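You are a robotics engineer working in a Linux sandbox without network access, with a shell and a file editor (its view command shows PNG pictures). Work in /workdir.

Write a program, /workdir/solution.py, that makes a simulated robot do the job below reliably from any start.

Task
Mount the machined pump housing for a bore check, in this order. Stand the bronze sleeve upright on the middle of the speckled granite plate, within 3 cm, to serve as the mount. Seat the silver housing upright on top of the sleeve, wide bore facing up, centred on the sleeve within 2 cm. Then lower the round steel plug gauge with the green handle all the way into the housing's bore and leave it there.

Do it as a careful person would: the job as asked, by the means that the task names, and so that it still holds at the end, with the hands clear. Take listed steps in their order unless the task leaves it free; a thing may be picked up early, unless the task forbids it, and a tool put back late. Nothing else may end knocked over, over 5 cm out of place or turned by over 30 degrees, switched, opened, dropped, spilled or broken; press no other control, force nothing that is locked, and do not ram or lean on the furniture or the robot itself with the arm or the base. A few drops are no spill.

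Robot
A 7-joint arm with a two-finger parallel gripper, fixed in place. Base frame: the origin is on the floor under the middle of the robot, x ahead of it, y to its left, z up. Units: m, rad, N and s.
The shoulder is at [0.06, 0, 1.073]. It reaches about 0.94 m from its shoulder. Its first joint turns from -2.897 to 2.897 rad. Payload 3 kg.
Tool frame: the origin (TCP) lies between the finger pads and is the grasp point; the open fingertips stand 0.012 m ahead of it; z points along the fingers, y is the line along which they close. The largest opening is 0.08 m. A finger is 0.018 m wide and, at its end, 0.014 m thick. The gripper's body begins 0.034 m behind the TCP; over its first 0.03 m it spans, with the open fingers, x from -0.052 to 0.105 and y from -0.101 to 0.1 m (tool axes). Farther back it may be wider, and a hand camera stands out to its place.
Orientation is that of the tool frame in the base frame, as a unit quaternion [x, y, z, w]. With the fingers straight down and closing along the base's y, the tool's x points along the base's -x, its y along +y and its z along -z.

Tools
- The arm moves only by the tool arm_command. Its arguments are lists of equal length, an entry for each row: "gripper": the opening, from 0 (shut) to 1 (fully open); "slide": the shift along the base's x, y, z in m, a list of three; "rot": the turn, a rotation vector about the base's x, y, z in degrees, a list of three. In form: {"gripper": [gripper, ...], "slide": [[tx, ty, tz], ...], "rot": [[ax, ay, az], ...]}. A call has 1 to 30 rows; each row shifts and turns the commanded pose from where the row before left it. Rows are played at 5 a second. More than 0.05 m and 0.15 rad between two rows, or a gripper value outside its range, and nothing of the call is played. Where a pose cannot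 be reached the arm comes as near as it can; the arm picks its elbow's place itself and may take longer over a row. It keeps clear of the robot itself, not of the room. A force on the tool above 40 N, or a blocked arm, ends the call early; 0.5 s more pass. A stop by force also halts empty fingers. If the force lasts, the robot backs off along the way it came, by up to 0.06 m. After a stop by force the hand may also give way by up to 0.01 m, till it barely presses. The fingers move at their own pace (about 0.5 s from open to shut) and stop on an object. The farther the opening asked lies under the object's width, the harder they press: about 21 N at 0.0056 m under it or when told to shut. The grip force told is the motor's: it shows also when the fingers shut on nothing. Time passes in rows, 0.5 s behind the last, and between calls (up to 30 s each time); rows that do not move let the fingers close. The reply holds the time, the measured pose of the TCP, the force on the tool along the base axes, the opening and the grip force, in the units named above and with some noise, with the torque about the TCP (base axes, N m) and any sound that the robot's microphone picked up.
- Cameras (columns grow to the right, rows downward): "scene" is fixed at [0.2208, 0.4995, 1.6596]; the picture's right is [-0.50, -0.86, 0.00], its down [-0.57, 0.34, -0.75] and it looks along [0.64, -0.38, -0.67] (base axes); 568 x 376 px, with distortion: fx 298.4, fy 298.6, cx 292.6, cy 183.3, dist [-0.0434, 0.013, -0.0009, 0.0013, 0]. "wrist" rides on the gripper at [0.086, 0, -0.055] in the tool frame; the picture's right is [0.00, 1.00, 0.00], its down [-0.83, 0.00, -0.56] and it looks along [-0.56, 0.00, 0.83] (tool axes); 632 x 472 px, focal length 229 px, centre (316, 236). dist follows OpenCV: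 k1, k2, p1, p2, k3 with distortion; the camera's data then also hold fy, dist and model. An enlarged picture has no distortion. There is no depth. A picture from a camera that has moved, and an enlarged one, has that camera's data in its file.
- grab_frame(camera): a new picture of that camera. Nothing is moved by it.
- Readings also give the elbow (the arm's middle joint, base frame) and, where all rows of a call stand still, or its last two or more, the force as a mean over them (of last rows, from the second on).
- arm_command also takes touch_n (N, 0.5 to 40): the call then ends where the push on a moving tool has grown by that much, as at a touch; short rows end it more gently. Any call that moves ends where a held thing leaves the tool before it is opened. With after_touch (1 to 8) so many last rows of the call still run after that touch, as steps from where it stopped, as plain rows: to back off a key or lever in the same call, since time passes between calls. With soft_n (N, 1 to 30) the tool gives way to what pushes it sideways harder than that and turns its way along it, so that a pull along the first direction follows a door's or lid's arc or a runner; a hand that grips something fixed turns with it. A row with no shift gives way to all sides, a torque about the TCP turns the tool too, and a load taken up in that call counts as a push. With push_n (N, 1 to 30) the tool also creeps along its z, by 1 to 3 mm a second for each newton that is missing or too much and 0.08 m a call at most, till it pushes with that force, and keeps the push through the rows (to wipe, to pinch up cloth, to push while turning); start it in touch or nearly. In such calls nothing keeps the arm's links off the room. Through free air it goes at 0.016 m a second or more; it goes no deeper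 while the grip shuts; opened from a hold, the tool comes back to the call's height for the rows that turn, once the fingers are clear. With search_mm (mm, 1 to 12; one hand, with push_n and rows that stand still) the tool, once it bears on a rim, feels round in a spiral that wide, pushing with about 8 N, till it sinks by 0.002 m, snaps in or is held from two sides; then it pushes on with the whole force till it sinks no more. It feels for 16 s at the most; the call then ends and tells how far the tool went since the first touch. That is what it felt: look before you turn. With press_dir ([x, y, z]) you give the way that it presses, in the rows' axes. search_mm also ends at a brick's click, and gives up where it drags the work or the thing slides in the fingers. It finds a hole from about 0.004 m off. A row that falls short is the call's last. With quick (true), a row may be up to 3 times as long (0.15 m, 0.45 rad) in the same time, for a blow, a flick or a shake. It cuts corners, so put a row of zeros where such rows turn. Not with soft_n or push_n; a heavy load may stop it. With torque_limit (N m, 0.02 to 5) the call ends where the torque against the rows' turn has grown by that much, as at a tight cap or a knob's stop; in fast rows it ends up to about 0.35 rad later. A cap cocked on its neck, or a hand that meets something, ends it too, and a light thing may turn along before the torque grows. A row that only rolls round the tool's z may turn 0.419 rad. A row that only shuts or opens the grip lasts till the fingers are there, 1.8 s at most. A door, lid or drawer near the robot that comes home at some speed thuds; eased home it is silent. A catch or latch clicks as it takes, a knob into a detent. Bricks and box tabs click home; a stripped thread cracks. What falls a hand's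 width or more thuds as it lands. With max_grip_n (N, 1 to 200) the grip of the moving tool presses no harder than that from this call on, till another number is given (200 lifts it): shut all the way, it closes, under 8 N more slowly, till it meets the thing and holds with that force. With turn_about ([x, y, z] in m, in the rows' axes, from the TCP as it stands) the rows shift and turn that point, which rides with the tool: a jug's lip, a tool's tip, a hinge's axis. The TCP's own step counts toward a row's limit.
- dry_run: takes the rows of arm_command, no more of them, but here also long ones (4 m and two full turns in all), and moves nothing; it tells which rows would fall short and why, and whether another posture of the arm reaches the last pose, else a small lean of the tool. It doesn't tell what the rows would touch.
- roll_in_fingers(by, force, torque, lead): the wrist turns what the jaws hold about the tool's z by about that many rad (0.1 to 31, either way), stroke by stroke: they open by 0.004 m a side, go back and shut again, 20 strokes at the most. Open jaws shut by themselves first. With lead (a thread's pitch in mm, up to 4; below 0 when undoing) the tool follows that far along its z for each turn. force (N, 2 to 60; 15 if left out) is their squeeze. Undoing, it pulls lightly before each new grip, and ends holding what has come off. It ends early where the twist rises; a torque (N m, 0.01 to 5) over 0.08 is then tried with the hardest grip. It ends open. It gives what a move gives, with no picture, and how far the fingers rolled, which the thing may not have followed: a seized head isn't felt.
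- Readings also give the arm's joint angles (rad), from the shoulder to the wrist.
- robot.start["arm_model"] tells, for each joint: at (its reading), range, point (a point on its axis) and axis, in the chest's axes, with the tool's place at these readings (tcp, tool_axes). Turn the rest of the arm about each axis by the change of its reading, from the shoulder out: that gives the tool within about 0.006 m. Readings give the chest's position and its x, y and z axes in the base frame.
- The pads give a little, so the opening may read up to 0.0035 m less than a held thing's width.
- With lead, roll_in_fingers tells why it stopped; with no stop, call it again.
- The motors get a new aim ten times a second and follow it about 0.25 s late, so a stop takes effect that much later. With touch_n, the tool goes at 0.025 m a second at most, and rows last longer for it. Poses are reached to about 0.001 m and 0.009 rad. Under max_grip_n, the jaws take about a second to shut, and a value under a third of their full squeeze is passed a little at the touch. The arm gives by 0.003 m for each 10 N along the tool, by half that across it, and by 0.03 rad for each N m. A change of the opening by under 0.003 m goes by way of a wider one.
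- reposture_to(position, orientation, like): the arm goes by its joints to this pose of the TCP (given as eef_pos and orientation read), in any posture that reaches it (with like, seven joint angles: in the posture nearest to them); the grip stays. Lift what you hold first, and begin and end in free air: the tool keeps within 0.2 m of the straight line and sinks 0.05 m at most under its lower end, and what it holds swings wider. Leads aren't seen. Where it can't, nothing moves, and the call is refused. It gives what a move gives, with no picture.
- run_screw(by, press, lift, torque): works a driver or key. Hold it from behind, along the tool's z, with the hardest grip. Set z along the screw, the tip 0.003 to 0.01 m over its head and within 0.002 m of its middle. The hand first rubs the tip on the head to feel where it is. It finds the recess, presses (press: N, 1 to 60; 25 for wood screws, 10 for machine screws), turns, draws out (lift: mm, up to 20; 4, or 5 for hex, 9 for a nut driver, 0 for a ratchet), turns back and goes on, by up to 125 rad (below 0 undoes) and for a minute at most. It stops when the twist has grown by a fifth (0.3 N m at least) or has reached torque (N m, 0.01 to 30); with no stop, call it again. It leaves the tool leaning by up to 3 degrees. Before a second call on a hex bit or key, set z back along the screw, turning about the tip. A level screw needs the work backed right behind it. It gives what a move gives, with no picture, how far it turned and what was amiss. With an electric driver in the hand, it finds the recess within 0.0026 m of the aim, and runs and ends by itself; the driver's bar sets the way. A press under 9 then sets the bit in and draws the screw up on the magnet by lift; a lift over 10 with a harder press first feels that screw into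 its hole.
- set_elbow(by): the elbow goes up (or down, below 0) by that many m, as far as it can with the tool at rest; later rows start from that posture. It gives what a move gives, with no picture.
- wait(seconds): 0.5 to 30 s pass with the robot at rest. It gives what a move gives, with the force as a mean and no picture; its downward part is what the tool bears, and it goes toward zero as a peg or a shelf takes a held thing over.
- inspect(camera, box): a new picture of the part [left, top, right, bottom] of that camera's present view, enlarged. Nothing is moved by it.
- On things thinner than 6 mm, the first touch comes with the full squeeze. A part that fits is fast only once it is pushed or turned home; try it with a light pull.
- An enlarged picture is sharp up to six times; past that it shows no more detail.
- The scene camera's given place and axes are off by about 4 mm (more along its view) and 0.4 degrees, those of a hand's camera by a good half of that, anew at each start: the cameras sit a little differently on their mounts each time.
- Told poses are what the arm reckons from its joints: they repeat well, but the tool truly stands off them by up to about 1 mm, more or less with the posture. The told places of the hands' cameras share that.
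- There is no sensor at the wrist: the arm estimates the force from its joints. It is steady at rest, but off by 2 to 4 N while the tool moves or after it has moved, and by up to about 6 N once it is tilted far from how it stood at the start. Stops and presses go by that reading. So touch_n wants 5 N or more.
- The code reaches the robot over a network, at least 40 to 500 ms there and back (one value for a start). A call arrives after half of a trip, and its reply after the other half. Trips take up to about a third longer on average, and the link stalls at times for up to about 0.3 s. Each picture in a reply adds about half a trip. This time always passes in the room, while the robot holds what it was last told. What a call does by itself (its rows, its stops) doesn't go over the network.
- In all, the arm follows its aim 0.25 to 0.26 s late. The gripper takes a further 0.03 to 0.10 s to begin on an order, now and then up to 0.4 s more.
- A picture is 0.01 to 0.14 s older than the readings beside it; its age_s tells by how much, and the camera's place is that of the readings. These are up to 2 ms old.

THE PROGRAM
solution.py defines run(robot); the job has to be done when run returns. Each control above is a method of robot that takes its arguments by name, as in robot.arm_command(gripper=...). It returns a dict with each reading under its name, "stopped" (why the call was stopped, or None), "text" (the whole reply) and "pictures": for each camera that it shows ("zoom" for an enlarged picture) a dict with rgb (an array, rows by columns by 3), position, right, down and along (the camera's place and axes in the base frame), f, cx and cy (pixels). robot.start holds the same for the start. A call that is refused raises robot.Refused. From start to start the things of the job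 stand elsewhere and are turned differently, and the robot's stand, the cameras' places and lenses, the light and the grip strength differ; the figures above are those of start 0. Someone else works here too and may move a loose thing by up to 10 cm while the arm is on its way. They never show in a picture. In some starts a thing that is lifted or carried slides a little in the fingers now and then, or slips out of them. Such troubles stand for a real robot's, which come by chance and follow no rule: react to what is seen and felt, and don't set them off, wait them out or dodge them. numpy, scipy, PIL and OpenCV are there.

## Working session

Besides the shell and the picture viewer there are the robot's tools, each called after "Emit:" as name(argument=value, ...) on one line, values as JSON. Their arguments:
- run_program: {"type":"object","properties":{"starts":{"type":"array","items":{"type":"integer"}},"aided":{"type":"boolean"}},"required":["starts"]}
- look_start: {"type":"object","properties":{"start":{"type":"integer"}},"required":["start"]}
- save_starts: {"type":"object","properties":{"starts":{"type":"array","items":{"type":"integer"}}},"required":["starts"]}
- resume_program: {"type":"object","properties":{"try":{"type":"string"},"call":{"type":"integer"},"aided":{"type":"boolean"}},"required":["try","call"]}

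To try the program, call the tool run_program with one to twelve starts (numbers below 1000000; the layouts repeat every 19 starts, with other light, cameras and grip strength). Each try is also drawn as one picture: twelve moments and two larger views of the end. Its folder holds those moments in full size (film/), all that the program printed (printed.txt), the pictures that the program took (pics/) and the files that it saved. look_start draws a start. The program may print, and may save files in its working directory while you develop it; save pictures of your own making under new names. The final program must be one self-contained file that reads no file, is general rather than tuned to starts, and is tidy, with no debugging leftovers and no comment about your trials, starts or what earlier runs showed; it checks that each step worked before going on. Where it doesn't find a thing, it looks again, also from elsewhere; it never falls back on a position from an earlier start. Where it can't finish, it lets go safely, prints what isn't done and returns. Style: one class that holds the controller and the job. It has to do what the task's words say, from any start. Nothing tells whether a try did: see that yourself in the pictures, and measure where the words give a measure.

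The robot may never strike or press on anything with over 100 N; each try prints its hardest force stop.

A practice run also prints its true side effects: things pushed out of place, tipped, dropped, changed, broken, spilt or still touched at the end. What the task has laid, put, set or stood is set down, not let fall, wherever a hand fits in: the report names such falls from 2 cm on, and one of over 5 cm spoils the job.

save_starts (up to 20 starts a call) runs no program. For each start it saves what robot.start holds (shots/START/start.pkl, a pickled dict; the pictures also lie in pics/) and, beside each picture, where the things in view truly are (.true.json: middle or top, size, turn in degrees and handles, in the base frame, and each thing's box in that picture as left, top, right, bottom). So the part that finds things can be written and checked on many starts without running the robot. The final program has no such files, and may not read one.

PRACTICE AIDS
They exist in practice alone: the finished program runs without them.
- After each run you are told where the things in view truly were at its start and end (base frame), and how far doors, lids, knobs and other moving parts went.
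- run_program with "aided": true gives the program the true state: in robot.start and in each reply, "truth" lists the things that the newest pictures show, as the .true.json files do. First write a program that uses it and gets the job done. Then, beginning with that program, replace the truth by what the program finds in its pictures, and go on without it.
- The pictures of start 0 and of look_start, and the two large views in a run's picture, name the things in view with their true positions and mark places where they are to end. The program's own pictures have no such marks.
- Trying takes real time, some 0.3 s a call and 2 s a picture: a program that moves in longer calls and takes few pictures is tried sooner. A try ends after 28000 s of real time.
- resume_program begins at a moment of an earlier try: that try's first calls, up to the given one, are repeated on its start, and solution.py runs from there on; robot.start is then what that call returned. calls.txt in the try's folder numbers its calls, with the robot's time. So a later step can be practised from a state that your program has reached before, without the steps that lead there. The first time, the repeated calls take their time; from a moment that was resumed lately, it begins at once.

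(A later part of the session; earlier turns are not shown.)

Emit:
run_program(starts=[210,125,106,207,212,213,214,215,216,217,218,219])

```text
start 210: the program ran to its end; ended at 146 s after 85 calls; force stops 0; side effects: none; picture: runs/030_start210/film.png
truly, at the start (base frame, m): bronze sleeve middle [0.525, -0.072, 0.927], turned -50.0 degrees; granite surface plate middle [0.773, -0.197, 0.925], turned 92.0 degrees; machined pump housing middle [0.893, 0.146, 0.944], turned -65.0 degrees; plug gauge middle [0.641, 0.186, 0.962], turned 169.0 degrees; blotted card middle [0.6, 0.3, 0.9], its own corners [[0.562, 0.363, 0.9], [0.562, 0.237, 0.9], [0.638, 0.236, 0.9], [0.638, 0.363, 0.9]], 100% lying open; parts scale tare button middle [0.639, 0.458, 0.919], slid to -0.0 (shut 0.0, open 0.002)
truly, at the end (base frame, m): bronze sleeve middle [0.775, -0.198, 0.977], turned -58.0 degrees; granite surface plate middle [0.773, -0.197, 0.925], turned 92.0 degrees; machined pump housing middle [0.773, -0.198, 1.048], turned -66.0 degrees; plug gauge middle [0.775, -0.196, 1.102], turned 142.0 degrees
truly, parts that move: parts scale tare button slides from 0 (shut) to 2 (open) mm: -0 at the start, -0 to -0 on the way, -0 at the end
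-28 aim [-1.1  0.9] 10 e [-0.  -0.1] 23 42 52 Done: the sleeve stands on the middle of the plate
Done: the housing is seated on the sleeve
Done: the gauge is all the way in the bore

start 125: the program ran to its end; ended at 169 s after 91 calls; force stops 0; side effects: none; picture: runs/030_start125/film.png
truly, at the start (base frame, m): bronze sleeve middle [0.393, 0.354, 0.927], turned -81.0 degrees; granite surface plate middle [0.8, 0.361, 0.925], turned 82.0 degrees; machined pump housing middle [0.462, 0.667, 0.944], turned 58.0 degrees; plug gauge middle [0.527, 0.494, 0.962], turned 155.0 degrees; No 2 housing's bore top [0.459, 0.668, 0.934], turned 82.0 degrees; blotted card middle [0.212, 0.636, 0.9], its own corners [[0.14, 0.654, 0.9], [0.23, 0.565, 0.9], [0.284, 0.618, 0.9], [0.194, 0.708, 0.9]], 100% lying open; parts scale tare button middle [0.124, 0.78, 0.919], slid to -0.0 (shut 0.0, open 0.002)
truly, at the end (base frame, m): bronze sleeve middle [0.795, 0.359, 0.977], turned -102.0 degrees; granite surface plate middle [0.8, 0.361, 0.925], turned 82.0 degrees; machined pump housing middle [0.796, 0.359, 1.048], turned -17.0 degrees; plug gauge middle [0.796, 0.361, 1.102], turned 138.0 degrees
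truly, parts that move: parts scale tare button slides from 0 (shut) to 2 (open) mm: -0 at the start, -0 to -0 on the way, -0 at the end
-27 aim [-1.9  2. ] 1 e [ 1.1 -0.4] 15 e [-0.9  1. ] 45 52 Done: the sleeve stands on the middle of the plate
Done: the housing is seated on the sleeve
Done: the gauge is all the way in the bore

start 106: the program ran to its end; ended at 807 s after 447 calls; force stops 0; side effects: bore gauge was dropped, not set down; picture: runs/030_start106/film.png
truly, at the start (base frame, m): bronze sleeve middle [0.393, 0.354, 0.927], turned -81.0 degrees; granite surface plate middle [0.8, 0.361, 0.925], turned 82.0 degrees; machined pump housing middle [0.462, 0.667, 0.944], turned 58.0 degrees; plug gauge middle [0.527, 0.494, 0.962], turned 155.0 degrees; No 2 housing's bore top [0.459, 0.668, 0.934], turned 82.0 degrees; blotted card middle [0.212, 0.636, 0.9], its own corners [[0.14, 0.654, 0.9], [0.23, 0.565, 0.9], [0.284, 0.618, 0.9], [0.194, 0.708, 0.9]], 100% lying open
truly, at the end (base frame, m): bronze sleeve middle [0.794, 0.361, 0.977], turned -102.0 degrees; granite surface plate middle [0.8, 0.361, 0.925], turned 82.0 degrees; machined pump housing middle [0.796, 0.36, 1.048], turned 65.0 degrees; plug gauge middle [0.703, 0.608, 0.926], turned -155.0 degrees; No 2 housing's bore top [0.793, 0.361, 1.038], turned 89.0 degrees
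truly, parts that move: parts scale tare button slides from 0 (shut) to 2 (open) mm: -0 at the start, -0 to -0 on the way, -0 at the end
Setback: the gauge slipped out of the fingers [0.7559 0.4079 1.2275]
Setback: it found no way there; nothing moved [0.0115 0.2668 1.3371]
Setback: it found no way there; nothing moved [-0.0251  0.4916  1.2996]
Setback: it found no way there; nothing moved [0.0117 0.2676 1.3378]
Setback: it found no way there; nothing moved [-0.0297  0.4914  1.3005]
Setback: it found no way there; nothing moved [-0.026   0.4921  1.3009]
Setback: it found no way there; nothing moved [-0.0286  0.4923  1.2996]
Setback: it found no way there; nothing moved [-0.0259  0.4929  1.2995]
Setback: it found no way there; nothing moved [-0.0286  0.4916  1.2995]
Setback: it found no way there; nothing moved [-0.0304  0.4916  1.2998]
Setback: it found no way there; nothing moved [-0.0308  0.4908  1.2999]
Setback: it found no way there; nothing moved [-0.0309  0.4915  1.2993]
Setback: it found no way there; nothing moved [-0.0277  0.4918  1.3002]
Setback: it found no way there; nothing moved [0.0126 0.2651 1.3376]
Setback: it found no way there; nothing moved [-0.0291  0.492   1.3006]
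Setback: it found no way there; nothing moved [-0.0289  0.492   1.2995]
Setback: it found no way there; nothing moved [-0.0287  0.4924  1.3007]
Done: the sleeve stands on the middle of the plate
Done: the housing is seated on the sleeve
NOT done: the gauge is all the way in the bore

start 207: the program ran to its end; ended at 110 s after 72 calls; force stops 0; side effects: none; picture: runs/030_start207/film.png
truly, at the start (base frame, m): bronze sleeve middle [0.554, 0.406, 0.927], turned 67.0 degrees; granite surface plate middle [0.747, 0.233, 0.925], turned -52.0 degrees; machined pump housing middle [0.605, 0.555, 0.944], turned -32.0 degrees; plug gauge middle [0.435, 0.45, 0.962], turned -1.0 degrees; No 2 housing's bore top [0.606, 0.558, 0.934], turned -8.0 degrees; blotted card middle [0.177, 0.601, 0.9], its own corners [[0.105, 0.619, 0.9], [0.195, 0.529, 0.9], [0.248, 0.583, 0.9], [0.159, 0.673, 0.9]], 100% lying open; parts scale tare button middle [0.074, 0.675, 0.919], slid to -0.0 (shut 0.0, open 0.002)
truly, at the end (base frame, m): bronze sleeve middle [0.741, 0.236, 0.977], turned 17.0 degrees; granite surface plate middle [0.747, 0.233, 0.925], turned -52.0 degrees; machined pump housing middle [0.74, 0.235, 1.048], turned -35.0 degrees; plug gauge middle [0.741, 0.238, 1.102], turned -48.0 degrees
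truly, parts that move: parts scale tare button slides from 0 (shut) to 2 (open) mm: -0 at the start, -0 to -0 on the way, -0 at the end
-28 aim [0.4 0.4] 52 Done: the sleeve stands on the middle of the plate
Done: the housing is seated on the sleeve
Done: the gauge is all the way in the bore

start 212: the program ran to its end; ended at 107 s after 73 calls; force stops 0; side effects: none; picture: runs/030_start212/film.png
truly, at the start (base frame, m): bronze sleeve middle [0.249, 0.356, 0.927], turned -179.0 degrees; granite surface plate middle [0.629, 0.12, 0.925], turned -51.0 degrees; machined pump housing middle [0.59, 0.477, 0.944], turned 8.0 degrees; plug gauge middle [0.43, 0.389, 0.962], turned -73.0 degrees; No 2 housing's bore top [0.588, 0.479, 0.934], turned 32.0 degrees; blotted card middle [0.141, 0.566, 0.9], its own corners [[0.07, 0.584, 0.9], [0.159, 0.494, 0.9], [0.213, 0.548, 0.9], [0.123, 0.637, 0.9]], 100% lying open
truly, at the end (base frame, m): bronze sleeve middle [0.626, 0.129, 0.977], turned 131.0 degrees; granite surface plate middle [0.629, 0.12, 0.925], turned -51.0 degrees; machined pump housing middle [0.627, 0.129, 1.048], turned -31.0 degrees; plug gauge middle [0.627, 0.132, 1.102], turned -100.0 degrees
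truly, parts that move: parts scale tare button slides from 0 (shut) to 2 (open) mm: -0 at the start, -0 to -0 on the way, -0 at the end
-28 aim [0.5 1.2] 52 Done: the sleeve stands on the middle of the plate
Done: the housing is seated on the sleeve
Done: the gauge is all the way in the bore

start 213: the program ran to its end; ended at 140 s after 91 calls; force stops 0; side effects: none; picture: runs/030_start213/film.png
truly, at the start (base frame, m): bronze sleeve middle [0.409, 0.289, 0.927], turned -132.0 degrees; granite surface plate middle [0.734, 0.344, 0.925], turned 33.0 degrees; machined pump housing middle [0.5, 0.582, 0.944], turned 114.0 degrees; plug gauge middle [0.282, 0.467, 0.962], turned -117.0 degrees; No 2 housing's bore top [0.498, 0.58, 0.934], turned 138.0 degrees
truly, at the end (base frame, m): bronze sleeve middle [0.733, 0.347, 0.977], turned -145.0 degrees; granite surface plate middle [0.734, 0.344, 0.925], turned 33.0 degrees; machined pump housing middle [0.735, 0.348, 1.048], turned 71.0 degrees; plug gauge middle [0.732, 0.348, 1.102], turned -175.0 degrees; No 2 housing's bore top [0.732, 0.348, 1.038], turned 95.0 degrees
truly, parts that move: parts scale tare button slides from 0 (shut) to 2 (open) mm: -0 at the start, -0 to -0 on the way, -0 at the end
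Setback: the housing slipped out of the fingers [0.5577 0.4855 1.0511]
-28 aim [0.9 0.9] 51 Done: the sleeve stands on the middle of the plate
Done: the housing is seated on the sleeve
Done: the gauge is all the way in the bore

start 214: the program ran to its end; ended at 134 s after 82 calls; force stops 0; side effects: none; picture: runs/030_start214/film.png
truly, at the start (base frame, m): bronze sleeve middle [0.421, 0.47, 0.927], turned 125.0 degrees; granite surface plate middle [0.631, 0.266, 0.925], turned 152.0 degrees; machined pump housing middle [0.576, 0.543, 0.944], turned 149.0 degrees; plug gauge middle [0.455, 0.725, 0.962], turned 136.0 degrees; No 2 housing's bore top [0.576, 0.54, 0.934], turned 173.0 degrees
truly, at the end (base frame, m): bronze sleeve middle [0.634, 0.27, 0.977], turned 98.0 degrees; granite surface plate middle [0.631, 0.266, 0.925], turned 152.0 degrees; machined pump housing middle [0.634, 0.271, 1.048], turned 154.0 degrees; plug gauge middle [0.634, 0.268, 1.102], turned 92.0 degrees; No 2 housing's bore top [0.634, 0.268, 1.038], turned 178.0 degrees
-28 aim [-0.6 -0.4] 9 e [ 0.5 -0. ] 47 52 Done: the sleeve stands on the middle of the plate
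Done: the housing is seated on the sleeve
Done: the gauge is all the way in the bore

start 215: the program ran to its end; ended at 168 s after 92 calls; force stops 0; side effects: none; picture: runs/030_start215/film.png
truly, at the start (base frame, m): bronze sleeve middle [0.364, 0.342, 0.927], turned 168.0 degrees; granite surface plate middle [0.723, 0.272, 0.925], turned 146.0 degrees; machined pump housing middle [0.467, 0.521, 0.944], turned -6.0 degrees; plug gauge middle [0.26, 0.465, 0.962], turned -27.0 degrees; No 2 housing's bore top [0.466, 0.524, 0.934], turned 18.0 degrees
truly, at the end (base frame, m): bronze sleeve middle [0.728, 0.271, 0.977], turned 141.0 degrees; granite surface plate middle [0.723, 0.272, 0.925], turned 146.0 degrees; machined pump housing middle [0.726, 0.269, 1.048], turned -35.0 degrees; plug gauge middle [0.726, 0.272, 1.102], turned -90.0 degrees
truly, parts that move: parts scale tare button slides from 0 (shut) to 2 (open) mm: -0 at the start, -0 to -0 on the way, -0 at the end
Setback: the housing slipped out of the fingers [0.5243 0.4463 1.0217]
-28 aim [-0.2 -0.4] 52 Done: the sleeve stands on the middle of the plate
Done: the housing is seated on the sleeve
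Done: the gauge is all the way in the bore

start 216: the program ran to its end; ended at 149 s after 99 calls; force stops 0; side effects: none; picture: runs/030_start216/film.png
truly, at the start (base frame, m): bronze sleeve middle [0.324, 0.468, 0.927], turned -172.0 degrees; granite surface plate middle [0.716, 0.346, 0.925], turned -22.0 degrees; machined pump housing middle [0.495, 0.657, 0.944], turned -165.0 degrees; plug gauge middle [0.28, 0.602, 0.962], turned 33.0 degrees; No 2 housing's bore top [0.496, 0.655, 0.934], turned -141.0 degrees; blotted card middle [0.141, 0.636, 0.9], its own corners [[0.07, 0.654, 0.9], [0.159, 0.565, 0.9], [0.213, 0.618, 0.9], [0.123, 0.708, 0.9]], 100% lying open
truly, at the end (base frame, m): bronze sleeve middle [0.714, 0.346, 0.977], turned 156.0 degrees; granite surface plate middle [0.716, 0.346, 0.925], turned -22.0 degrees; machined pump housing middle [0.709, 0.358, 1.048], turned 164.0 degrees; plug gauge middle [0.709, 0.355, 1.102], turned 6.0 degrees
truly, parts that move: parts scale tare button slides from 0 (shut) to 2 (open) mm: -0 at the start, -0 to -0 on the way, -0 at the end
Setback: the gauge slipped out of the fingers [0.4523 0.5222 1.0483]
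-28 aim [ 0.1 -0.1] 19 32 49 52 Done: the sleeve stands on the middle of the plate
Done: the housing is seated on the sleeve
Done: the gauge is all the way in the bore

start 217: the program ran to its end; ended at 105 s after 75 calls; force stops 0; side effects: none; picture: runs/030_start217/film.png
truly, at the start (base frame, m): bronze sleeve middle [0.354, 0.255, 0.927], turned -166.0 degrees; granite surface plate middle [0.632, 0.388, 0.925], turned 60.0 degrees; machined pump housing middle [0.395, 0.613, 0.944], turned 162.0 degrees; plug gauge middle [0.196, 0.414, 0.962], turned 75.0 degrees; No 2 housing's bore top [0.395, 0.61, 0.934], turned -174.0 degrees; blotted card middle [0.141, 0.566, 0.9], its own corners [[0.07, 0.584, 0.9], [0.159, 0.494, 0.9], [0.213, 0.548, 0.9], [0.123, 0.637, 0.9]], 100% lying open; parts scale tare button middle [0.037, 0.638, 0.919], slid to -0.0 (shut 0.0, open 0.002)
truly, at the end (base frame, m): bronze sleeve middle [0.638, 0.391, 0.977], turned -173.0 degrees; granite surface plate middle [0.632, 0.388, 0.925], turned 60.0 degrees; machined pump housing middle [0.638, 0.393, 1.048], turned 161.0 degrees; plug gauge middle [0.638, 0.39, 1.102], turned 57.0 degrees; No 2 housing's bore top [0.638, 0.39, 1.038], turned -175.0 degrees
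truly, parts that move: parts scale tare button slides from 0 (shut) to 2 (open) mm: -0 at the start, -0 to -0 on the way, -0 at the end
-28 aim [0.6 0.9] 51 Done: the sleeve stands on the middle of the plate
Done: the housing is seated on the sleeve
Done: the gauge is all the way in the bore

start 218: the program ran to its end; ended at 133 s after 90 calls; force stops 0; side effects: none; picture: runs/030_start218/film.png
truly, at the start (base frame, m): bronze sleeve middle [0.463, 0.39, 0.927], turned -158.0 degrees; granite surface plate middle [0.61, 0.185, 0.925], turned 127.0 degrees; machined pump housing middle [0.524, 0.534, 0.944], turned -60.0 degrees; plug gauge middle [0.3, 0.547, 0.962], turned 177.0 degrees; No 2 housing's bore top [0.526, 0.536, 0.934], turned -36.0 degrees; blotted card middle [0.141, 0.636, 0.9], its own corners [[0.07, 0.654, 0.9], [0.159, 0.565, 0.9], [0.213, 0.618, 0.9], [0.123, 0.708, 0.9]], 100% lying open; parts scale tare button middle [0.027, 0.699, 0.919], slid to -0.0 (shut 0.0, open 0.002); inspection card middle [0.286, 0.781, 0.901], turned -135.0 degrees
truly, at the end (base frame, m): bronze sleeve middle [0.614, 0.185, 0.977], turned 177.0 degrees; granite surface plate middle [0.61, 0.185, 0.925], turned 126.0 degrees; machined pump housing middle [0.613, 0.184, 1.048], turned -115.0 degrees; plug gauge middle [0.616, 0.184, 1.102], turned 130.0 degrees
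truly, parts that move: parts scale tare button slides from 0 (shut) to 2 (open) mm: -0 at the start, -0 to -0 on the way, -0 at the end
Setback: the gauge slipped out of the fingers [0.3361 0.5101 1.049 ]
-28 aim [ 1.7 -0.2] 52 Done: the sleeve stands on the middle of the plate
Done: the housing is seated on the sleeve
Done: the gauge is all the way in the bore

start 219: the program ran to its end; ended at 145 s after 76 calls; force stops 0; side effects: none; picture: runs/030_start219/film.png
truly, at the start (base frame, m): bronze sleeve middle [0.638, 0.41, 0.927], turned -93.0 degrees; granite surface plate middle [0.716, 0.166, 0.925], turned 155.0 degrees; machined pump housing middle [0.527, 0.648, 0.944], turned 166.0 degrees; plug gauge middle [0.463, 0.359, 0.962], turned -32.0 degrees; No 2 housing's bore top [0.527, 0.645, 0.934], turned -170.0 degrees; blotted card middle [0.212, 0.566, 0.9], its own corners [[0.14, 0.584, 0.9], [0.23, 0.494, 0.9], [0.284, 0.548, 0.9], [0.194, 0.637, 0.9]], 100% lying open
truly, at the end (base frame, m): bronze sleeve middle [0.714, 0.166, 0.977], turned -114.0 degrees; granite surface plate middle [0.716, 0.166, 0.925], turned 155.0 degrees; machined pump housing middle [0.715, 0.166, 1.048], turned 139.0 degrees; plug gauge middle [0.714, 0.163, 1.102], turned -54.0 degrees
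truly, parts that move: parts scale tare button slides from 0 (shut) to 2 (open) mm: -0 at the start, -0 to -0 on the way, -0 at the end
-28 aim [ 0.2 -0.5] 44 52 Done: the sleeve stands on the middle of the plate
Done: the housing is seated on the sleeve
Done: the gauge is all the way in the bore
```

```bash
cd /workdir && wc -l solution.py && sed -n 1,420p solution.py
```

```text
847 solution.py
"""Stand the sleeve on the granite plate, seat the pump housing on it and lower the plug gauge in.

Everything is found with the wrist camera. A thing is described by its foot (the middle of its
underside) and its yaw. A step that goes wrong raises RuntimeError; the hand is then freed, the
bench is looked at again and the job goes on from the first step that doesn't hold.
"""
from types import SimpleNamespace

import cv2
import numpy as np
from scipy import ndimage
from scipy.optimize import least_squares
from scipy.spatial.transform import Rotation

UP = np.array([0.0, 0.0, 1.0])

# The robot.
SHOULDER = np.array([0.06, 0.0, 1.073])
WRIST_LENGTH, WRIST_OFFSET, ARM_SPAN = 0.207, 0.088, 0.70
FULL_OPENING = 0.08
PAD_MIDDLE, PAD_SPACING = np.array([-0.0012, 0.0, 0.0033]), 0.092
FINGER_ROW = 290

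# The bench and the parts.
BENCH = 0.9
PLATE_SIZE = np.array([0.2, 0.3, 0.05])
PLATE_TOP = BENCH + PLATE_SIZE[2]
SLEEVE = SimpleNamespace(height=0.054, radius=0.037, depth=0.02, opening=0.08, width=0.074, touch=5)
HOUSING = SimpleNamespace(height=0.088, radius=0.072, depth=0.021, opening=0.036, width=0.012, touch=12)
GAUGE = SimpleNamespace(height=0.125, radius=0.037, depth=0.025, opening=0.056, width=0.0205, touch=8)
PARTS = {"sleeve": SLEEVE, "housing": HOUSING, "gauge": GAUGE}
SLEEVE_TOP = PLATE_TOP + SLEEVE.height
RIM_TOP = SLEEVE_TOP + HOUSING.height
BORE_FLOOR = RIM_TOP - 0.052
RIM_RADII, WALL_RADIUS = (0.037, 0.047), 0.0425
BOLT_RADIUS, BOLT_ANGLES = 0.045, np.radians([34, 124, 209, 297, 329])
FREE_WALL_ANGLES = np.radians([45, 55, 135, 145])
DISC_RADIUS, DISC_HEIGHT, HANDLE_RADIUS = 0.0365, 0.024, 0.0103

# The job.
OUTCOMES = ("the sleeve stands on the middle of the plate", "the housing is seated on the sleeve",
            "the gauge is all the way in the bore")
CLEARANCE = 0.028
ROUNDS = 20


# Geometry

def heading(angle):
    """Level unit vector(s) at the given angle(s) about the vertical."""
    return np.stack([np.cos(angle), np.sin(angle), np.zeros_like(angle, float)], -1)


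def wrap(angle, period=2 * np.pi):
    return (angle + period / 2) % period - period / 2


def at_height(point, z):
    return np.array([point[0], point[1], z])


def bearing(point):
    return np.arctan2(point[1] - SHOULDER[1], point[0] - SHOULDER[0])


def apart(a, b):
    """Distance seen from above."""
    return np.linalg.norm((np.asarray(a) - b)[..., :2], axis=-1)


def circle(radius, z, count=36, phase=0.0):
    return radius * heading(phase + np.arange(count) * 2 * np.pi / count) + z * UP


def level_grid(centre, half, step):
    ticks = np.arange(-round(half / step), round(half / step) + 1) * step
    x, y = np.meshgrid(ticks, ticks)
    return np.dstack([x, y, 0 * x]) + centre


def turned(points, yaw):
    return points @ Rotation.from_euler("z", yaw).as_matrix().T


def support(plate, points):
    """Height of the surface under the points."""
    local = turned(points - plate.foot, -plate.yaw)[..., :2]
    return np.where((np.abs(local) < PLATE_SIZE[:2] / 2).all(-1), PLATE_TOP, BENCH)


def upper_points(name, thing):
    """Points along a thing's upper edges, to keep clear of."""
    if name == "plate":
        return turned(level_grid(UP, 0.5, 0.05).reshape(-1, 3) * PLATE_SIZE, thing.yaw) + thing.foot
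    edges = {"sleeve": [(SLEEVE.radius, SLEEVE.height)],
             "housing": [(RIM_RADII[1], HOUSING.height), (HOUSING.radius, HOUSING.height - 0.012)],
             "gauge": [(HANDLE_RADIUS, GAUGE.height), (GAUGE.radius, DISC_HEIGHT)]}[name]
    return np.vstack([circle(*edge) for edge in edges]) + thing.foot


def tool_frame(yaw, lean):
    """Fingers down and leaning forward along the yaw, with the camera behind them."""
    return Rotation.from_euler("ZY", [yaw, np.pi - lean])


def in_reach(position, fingers):
    """Whether the arm can hold the tool at a position with its fingers along a direction."""
    wrist = position - WRIST_LENGTH * fingers - SHOULDER
    along, across = (wrist * fingers).sum(-1), np.linalg.norm(np.cross(wrist, fingers), axis=-1)
    return np.hypot(along, across - WRIST_OFFSET) < ARM_SPAN


def least_lean(position, yaw):
    """The smallest forward lean with which the arm reaches a position."""
    leans = np.radians(np.arange(60))
    reached = in_reach(position, np.outer(np.sin(leans), heading(yaw)) - np.outer(np.cos(leans), UP))
    return leans[reached.argmax() if reached.any() else -1]


def drawn_in(position, rotation):
    """A pose moved toward the shoulder as far as it takes to be in reach."""
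    nearer = position - np.outer(np.arange(0, 0.3, 0.005), heading(bearing(position)))
    return nearer[in_reach(nearer, rotation.apply(UP)).argmax()], rotation


def hand_gap(position, rotation, opening, points):
    """Least distance from the open hand to the points; below 0 where it would hit one."""
    local = rotation.inv().apply(points - position)
    local[:, 1] = np.abs(local[:, 1])
    boxes = (([-0.01, opening / 2, -1], [0.01, opening / 2 + 0.02, 0.012]),
             ([-0.052, -1, -1], [0.105, 0.101, -0.034]))
    return min(np.maximum(low - local, local - high).max(1).min() for low, high in boxes)


# Pictures

def project(view, points):
    """Pixels of base-frame points; those behind the camera land far outside the picture."""
    offset = points - view.position
    depth = np.maximum(offset @ view.axes[2], 1e-4)[..., None]
    return np.clip(view.centre + view.f * (offset @ view.axes[:2].T) / depth, -1e4, 1e4)


def unproject(view, pixels, z):
    """Where the rays through the pixels meet the level plane at height z."""
    ray = (pixels - view.centre) / view.f @ view.axes[:2] + view.axes[2]
    return view.position + ray * (z - view.position[2]) / np.minimum(ray[..., 2:], -1e-3)


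def same_place(view, foot, other, height):
    """Whether a view can't tell two places of a part apart; it is least sure along its line of sight."""
    sight = foot + height * UP - view.position
    across = np.linalg.norm(np.cross(other - foot, sight)) / np.linalg.norm(sight)
    return across < 0.005 and np.linalg.norm(other - foot) < 0.018


def sample(view, image, points):
    """Values of an image of this view at a 2-D array of base-frame points."""
    pixels = project(view, points).astype(np.float32)
    return cv2.remap(image.astype(np.float32), pixels, None, cv2.INTER_LINEAR, borderMode=cv2.BORDER_REPLICATE)


def blur(image, sigma):
    return cv2.GaussianBlur(image, (0, 0), sigma)


def shade(view):
    return np.log(view.colours.mean(2))


def bronze_mask(view):
    red, green, blue = cv2.split(blur(view.colours, 0.7))
    return (red > 1.3 * blue) & (red - green > 0.25 * (red - blue)) & (green > 0.95 * blue)


def green_mask(view):
    red, green, blue = cv2.split(blur(view.colours, 0.7))
    return (green > 1.25 * red) & (green > 1.1 * blue)


def filled(view, pixels):
    """Mask of the convex hull of some pixels."""
    mask = np.zeros(view.colours.shape[:2], np.uint8)
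    return cv2.fillConvexPoly(mask, cv2.convexHull(np.round(pixels).astype(np.int32)), 1) > 0


def outlines(mask, least_area):
    """Outer contours of a mask's largest patches."""
    mask = cv2.morphologyEx(mask.astype(np.uint8), cv2.MORPH_CLOSE, np.ones((5, 5), np.uint8))
    contours, _ = cv2.findContours(mask, cv2.RETR_EXTERNAL, cv2.CHAIN_APPROX_NONE)
    areas = [cv2.contourArea(cv2.convexHull(contour)) for contour in contours]
    return [contours[i][:, 0] for i in np.argsort(areas)[::-1][:5] if areas[i] > least_area]


def overlap(view, outline, corners):
    """How well a convex body's silhouette and a patch agree, from 0 to 1."""
    body, patch = filled(view, project(view, corners)), filled(view, outline)
    return (body & patch).sum() / (body | patch).sum()


def fit_silhouette(view, outline, shape, guess):
    """Parameters with which a convex body, shape(parameters) -> corners, follows a contour."""
    rows, columns = view.colours.shape[:2]
    pixels = outline[((outline > 1) & (outline < [columns - 2, rows - 2])).all(1)]
    if len(pixels) < 12:
        return np.array(guess)

    def gaps(parameters):
        corners = project(view, shape(parameters))
        corners = corners[cv2.convexHull(corners.astype(np.float32), returnPoints=False)[:, 0]]
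        normals = (np.roll(corners, -1, 0) - corners) @ [[0, -1], [1, 0]]
        normals /= np.linalg.norm(normals, axis=1, keepdims=True) + 1e-9
        return (pixels @ normals.T - (corners * normals).sum(1)).max(1) + 0.5

    for loss in ("soft_l1", "cauchy"):
        guess = least_squares(gaps, guess, loss=loss, f_scale=0.5 + 0.002 * len(outline), x_scale="jac",
                              max_nfev=25).x
    return guess


def fit_end(view, outline, z, radius, far, sides=72):
    """Middle and yaw of a standing prism's end at height z, from the near or far edge of its patch."""
    points = unproject(view, outline, z)
    outward = apart(points, view.position) * (1 if far else -1)
    tip = points[outward.argmax()]
    edge = points[outward > outward.max() - 0.8 * radius]
    guess = tip + (view.position - tip) / max(apart(tip, view.position), 1e-6) * (radius if far else -radius)
    sector = 2 * np.pi / sides

    def gaps(parameters):
        x, y = (edge[:, :2] - parameters[:2]).T
        askew = wrap(np.arctan2(y, x) - parameters[2] - sector / 2, sector)
        return np.hypot(x, y) * np.cos(askew) - radius * np.cos(sector / 2)

    best = min((least_squares(gaps, [*guess[:2], yaw], loss="soft_l1", f_scale=0.0003, x_scale=[1, 1, 100])
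                for yaw in np.arange(3) * sector / 3), key=lambda fit: fit.cost)
    return at_height(best.x, z), best.x[2]


def pad_offset(view, position, rotation):
    """How far from their true place the camera sees the open finger pads (tool axes), or None."""
    brightness = blur(view.colours.mean(2), 0.8)
    middles, areas = [], []
    for side in (-1, 1):
        column, row = project(view, position + rotation.apply([0.004, side * PAD_SPACING / 2, 0])).astype(int)
        window = brightness[row - 50:row + 50, column - 45:column + 45]
        dark = window < np.percentile(window, [5, 60]) @ [0.6, 0.4]
        patches, _ = ndimage.label(ndimage.binary_opening(dark, np.ones((3, 3))))
        pad = np.argwhere(patches == patches[50, 45])[:, ::-1]
        middles.append(pad.mean(0) + [column - 45, row - 50])
        areas.append(len(pad))
    if max(areas) > min(1.15 * min(areas), 3000):
        return None
    depth = PAD_SPACING * view.f / np.linalg.norm(middles[0] - middles[1])
    ray = (np.mean(middles, 0) - view.centre) / view.f @ view.axes[:2] + view.axes[2]
    return rotation.inv().apply(view.position + depth * ray - position) - PAD_MIDDLE


# Finding things

def find_plate(view, near, spread, hidden=None):
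    """Match the plate's outline to the speckled area; hidden: corners of a body that may cover it."""
    step = 0.004
    grid = level_grid(at_height(near, PLATE_TOP), spread + 0.2, step / 2)
    top = sample(view, shade(view), grid)
    gy, gx = np.gradient(np.clip(blur(top, 0.7) - blur(top, 2), -0.08, 0.08))
    xx, xy, yy = blur(gx * gx, 3), blur(gx * gy, 3), blur(gy * gy, 3)
    grain = np.sqrt(np.maximum((xx + yy) / 2 - np.hypot((xx - yy) / 2, xy), 0))
    seen = ~ndimage.binary_dilation(bronze_mask(view), iterations=6, border_value=1)
    seen[FINGER_ROW:] = False
    if hidden is not None:
        seen &= ~filled(view, project(view, hidden))
    votes = (np.clip((grain - 0.013) / 0.005, -1, 1) * sample(view, seen, grid))[::2, ::2]
    box = np.vstack([circle(0.5 ** 0.5, z, 4, np.pi / 4) for z in (0, 1)]) * PLATE_SIZE
    found = []
    for yaw in np.radians(np.arange(0, 180, 3)):
        corners = unproject(view, project(view, turned(box, yaw) + at_height(near, BENCH)), PLATE_TOP)
        cells = np.round(((corners - near)[:, :2] / step + 60) * 16).astype(np.int32)
        pattern = cv2.fillConvexPoly(np.zeros((121, 121), np.float32), cv2.convexHull(cells), 1, shift=4)
        match = cv2.filter2D(votes, -1, pattern, borderType=cv2.BORDER_CONSTANT)
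        foot = at_height(grid[::2, ::2].reshape(-1, 3)[match.argmax()], BENCH)
        found.append((match.max(), SimpleNamespace(foot=foot, yaw=yaw, score=match.max() / pattern.sum())))
    plate = max(found, key=lambda pair: pair[0])[1]
    return plate if plate.score > 0.35 else None


def find_sleeves(view, things):
    """Bronze patches shaped like the standing sleeve."""
    body = np.vstack([circle(SLEEVE.radius, z) for z in (0, SLEEVE.height)])
    for outline in outlines(bronze_mask(view), 150):
        for z in (BENCH, PLATE_TOP):
            guess = unproject(view, (outline.min(0) + outline.max(0)) / 2, z + SLEEVE.height / 2)
            foot = at_height(fit_silhouette(view, outline, lambda xy: body + at_height(xy, z), guess[:2]), z)
            if support(things["plate"], foot) == z:
                yield SimpleNamespace(foot=foot, yaw=0.0, score=overlap(view, outline, body + foot))


def find_gauges(view, things):
    """Green patches shaped like the standing gauge's eight-sided handle."""
    levels = {BENCH, PLATE_TOP, things["gauge"].foot[2] if "gauge" in things else BENCH}
    for outline in outlines(green_mask(view), 40):
        for z in levels:
            top, yaw = fit_end(view, outline, z + GAUGE.height, HANDLE_RADIUS, far=True, sides=8)
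            foot = at_height(top, z)
            handle = np.vstack([circle(HANDLE_RADIUS, h, 8, yaw) for h in (DISC_HEIGHT, GAUGE.height)])
            if support(things["plate"], foot) == min(z, PLATE_TOP):
                yield SimpleNamespace(foot=foot, yaw=yaw, score=overlap(view, outline, handle + foot))


def handle_top(view, axis, low):
    """Height at which the green handle ends on the vertical through a point, or None."""
    heights = low + np.arange(0, 0.13, 0.0005)
    green = sample(view, green_mask(view), (at_height(axis, 0) + np.outer(heights, UP))[None])[0] > 0.5
    if green.sum() < 30:
        return None
    end = heights[green][-1]
    return end - HANDLE_RADIUS * abs(view.position[2] - end) / apart(view.position, axis)


def rim_votes(view, centre, spread, step=0.002):
    """For each point of a level grid, how well edges follow both circles of the rim round it."""
    grid = level_grid(centre, spread + RIM_RADII[1], step)
    gy, gx = np.gradient(blur(sample(view, shade(view), grid), 0.7))
    power = gx * gx + gy * gy + 0.012 ** 2
    straight, slanted = (gx * gx - gy * gy) / power, 2 * gx * gy / power
    x, y, _ = np.moveaxis(level_grid(0, RIM_RADII[1] + 2 * step, step), 2, 0)
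    votes = []
    for radius in RIM_RADII:
        band = np.exp(-((np.hypot(x, y) - radius) / step) ** 2 + 2j * np.arctan2(y, x))
        band /= np.abs(band).sum()
        votes.append(cv2.filter2D(straight, -1, band.real) + cv2.filter2D(slanted, -1, band.imag))
    return grid, np.sqrt(np.clip(votes, 0, 1).prod(0))


def fit_circles(view, centre, radii, share=1.0):
    """The middle of level circular edges, refined on the share of them that faces the camera."""
    image = blur(np.log(view.colours), 0.8)
    x, y, _ = view.position - centre
    angles = np.arctan2(y, x) + share * np.linspace(-np.pi, np.pi, 120)
    spokes, radii = np.tile(heading(angles), (len(radii), 1)), np.repeat(radii, len(angles))
    for window in (0.004, 0.002, 0.0012):
        steps = np.linspace(-window, window, 33)
        points = centre + (radii[:, None] + steps)[..., None] * spokes[:, None]
        slope = np.linalg.norm(np.gradient(sample(view, image, points), steps, axis=1), axis=2)
        peak = slope.argmax(1)
        sharp = (peak > 0) & (peak < 32) & (slope.max(1) > 25)
        if sharp.sum() < 20:
            break
        edge = points[np.arange(len(peak)), peak][sharp]
        fit = least_squares(lambda xy: apart(edge[:, :2], xy) - radii[sharp], centre[:2], loss="cauchy",
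                            f_scale=window / 6, x_scale=0.001)
        centre = at_height(fit.x, centre[2])
    return centre


def bolt_pattern(view, centre):
    """The housing's yaw from the bolt holes in its rim, and the share of them that is seen."""
    angles = np.radians(np.arange(360))
    radii = BOLT_RADIUS + np.linspace(-0.001, 0.001, 5)
    ring = sample(view, shade(view), centre + radii[:, None, None] * heading(angles)).mean(0)
    ring = ndimage.uniform_filter1d(ring, 3, mode="wrap")
    holes = np.clip((ndimage.median_filter(ring, 15, mode="wrap") - ring) / 0.25, 0, 1)
    match = np.mean([np.roll(holes, -round(np.degrees(angle))) for angle in BOLT_ANGLES], 0)
    match = ndimage.uniform_filter1d(match, 3, mode="wrap")
    return angles[match.argmax()], match.max()


def find_housings(view, things):
    """Level rims like the housing's: on the bench, on the plate or on the sleeve."""
    for z in (BENCH, PLATE_TOP, SLEEVE_TOP):
        rim = z + HOUSING.height
        middle = unproject(view, np.array(view.colours.shape[1::-1]) / 2, rim)
        grid, votes = rim_votes(view, middle, min(0.7, 500 / view.f * np.linalg.norm(middle - view.position)))
        votes[support(things["plate"], grid) != min(z, PLATE_TOP)] = 0
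        for _ in range(3):
            peak = grid.reshape(-1, 3)[votes.argmax()]
            if votes.max() > 0.25:
                centre = fit_circles(view, peak, RIM_RADII)
                yaw, holes = bolt_pattern(view, centre)
                yield SimpleNamespace(foot=at_height(centre, z), yaw=yaw, score=(votes.max() + holes) / 2)
            votes[apart(grid, peak) < 0.03] = 0


FINDERS = {"sleeve": (find_sleeves, 0.85), "housing": (find_housings, 0.55), "gauge": (find_gauges, 0.3)}


def candidates(name, view, things, doubt=1.0):
    """What may be the named part in a view, best first; a doubt under 1 lets weaker matches pass."""
    finder, least = FINDERS[name]
    return sorted((thing for thing in finder(view, things) if thing.score > least * doubt),
                  key=lambda thing: -thing.score)


class BoreCheck:
    """Drives the arm and does the job."""

    def __init__(self, robot):
        self.robot = robot
        self.reply = robot.start
        self.setbacks = (RuntimeError, ValueError, cv2.error, robot.Refused)
        self.gripper = 1.0
        self.greys, self.camera_offsets = [], []
        self.things = {}
        self.homes = {}
        self.load = None
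        self.misses = dict.fromkeys(PARTS, 0)
        self.done = 0

    # Moving

    @property
    def position(self):
        return np.array(self.reply["eef_pos"])

    @property
    def rotation(self):
        return Rotation.from_quat(self.reply["orientation"])

    def play(self, slides, turns, **options):
        """Play rows; raises if the load is lost on the way."""
```

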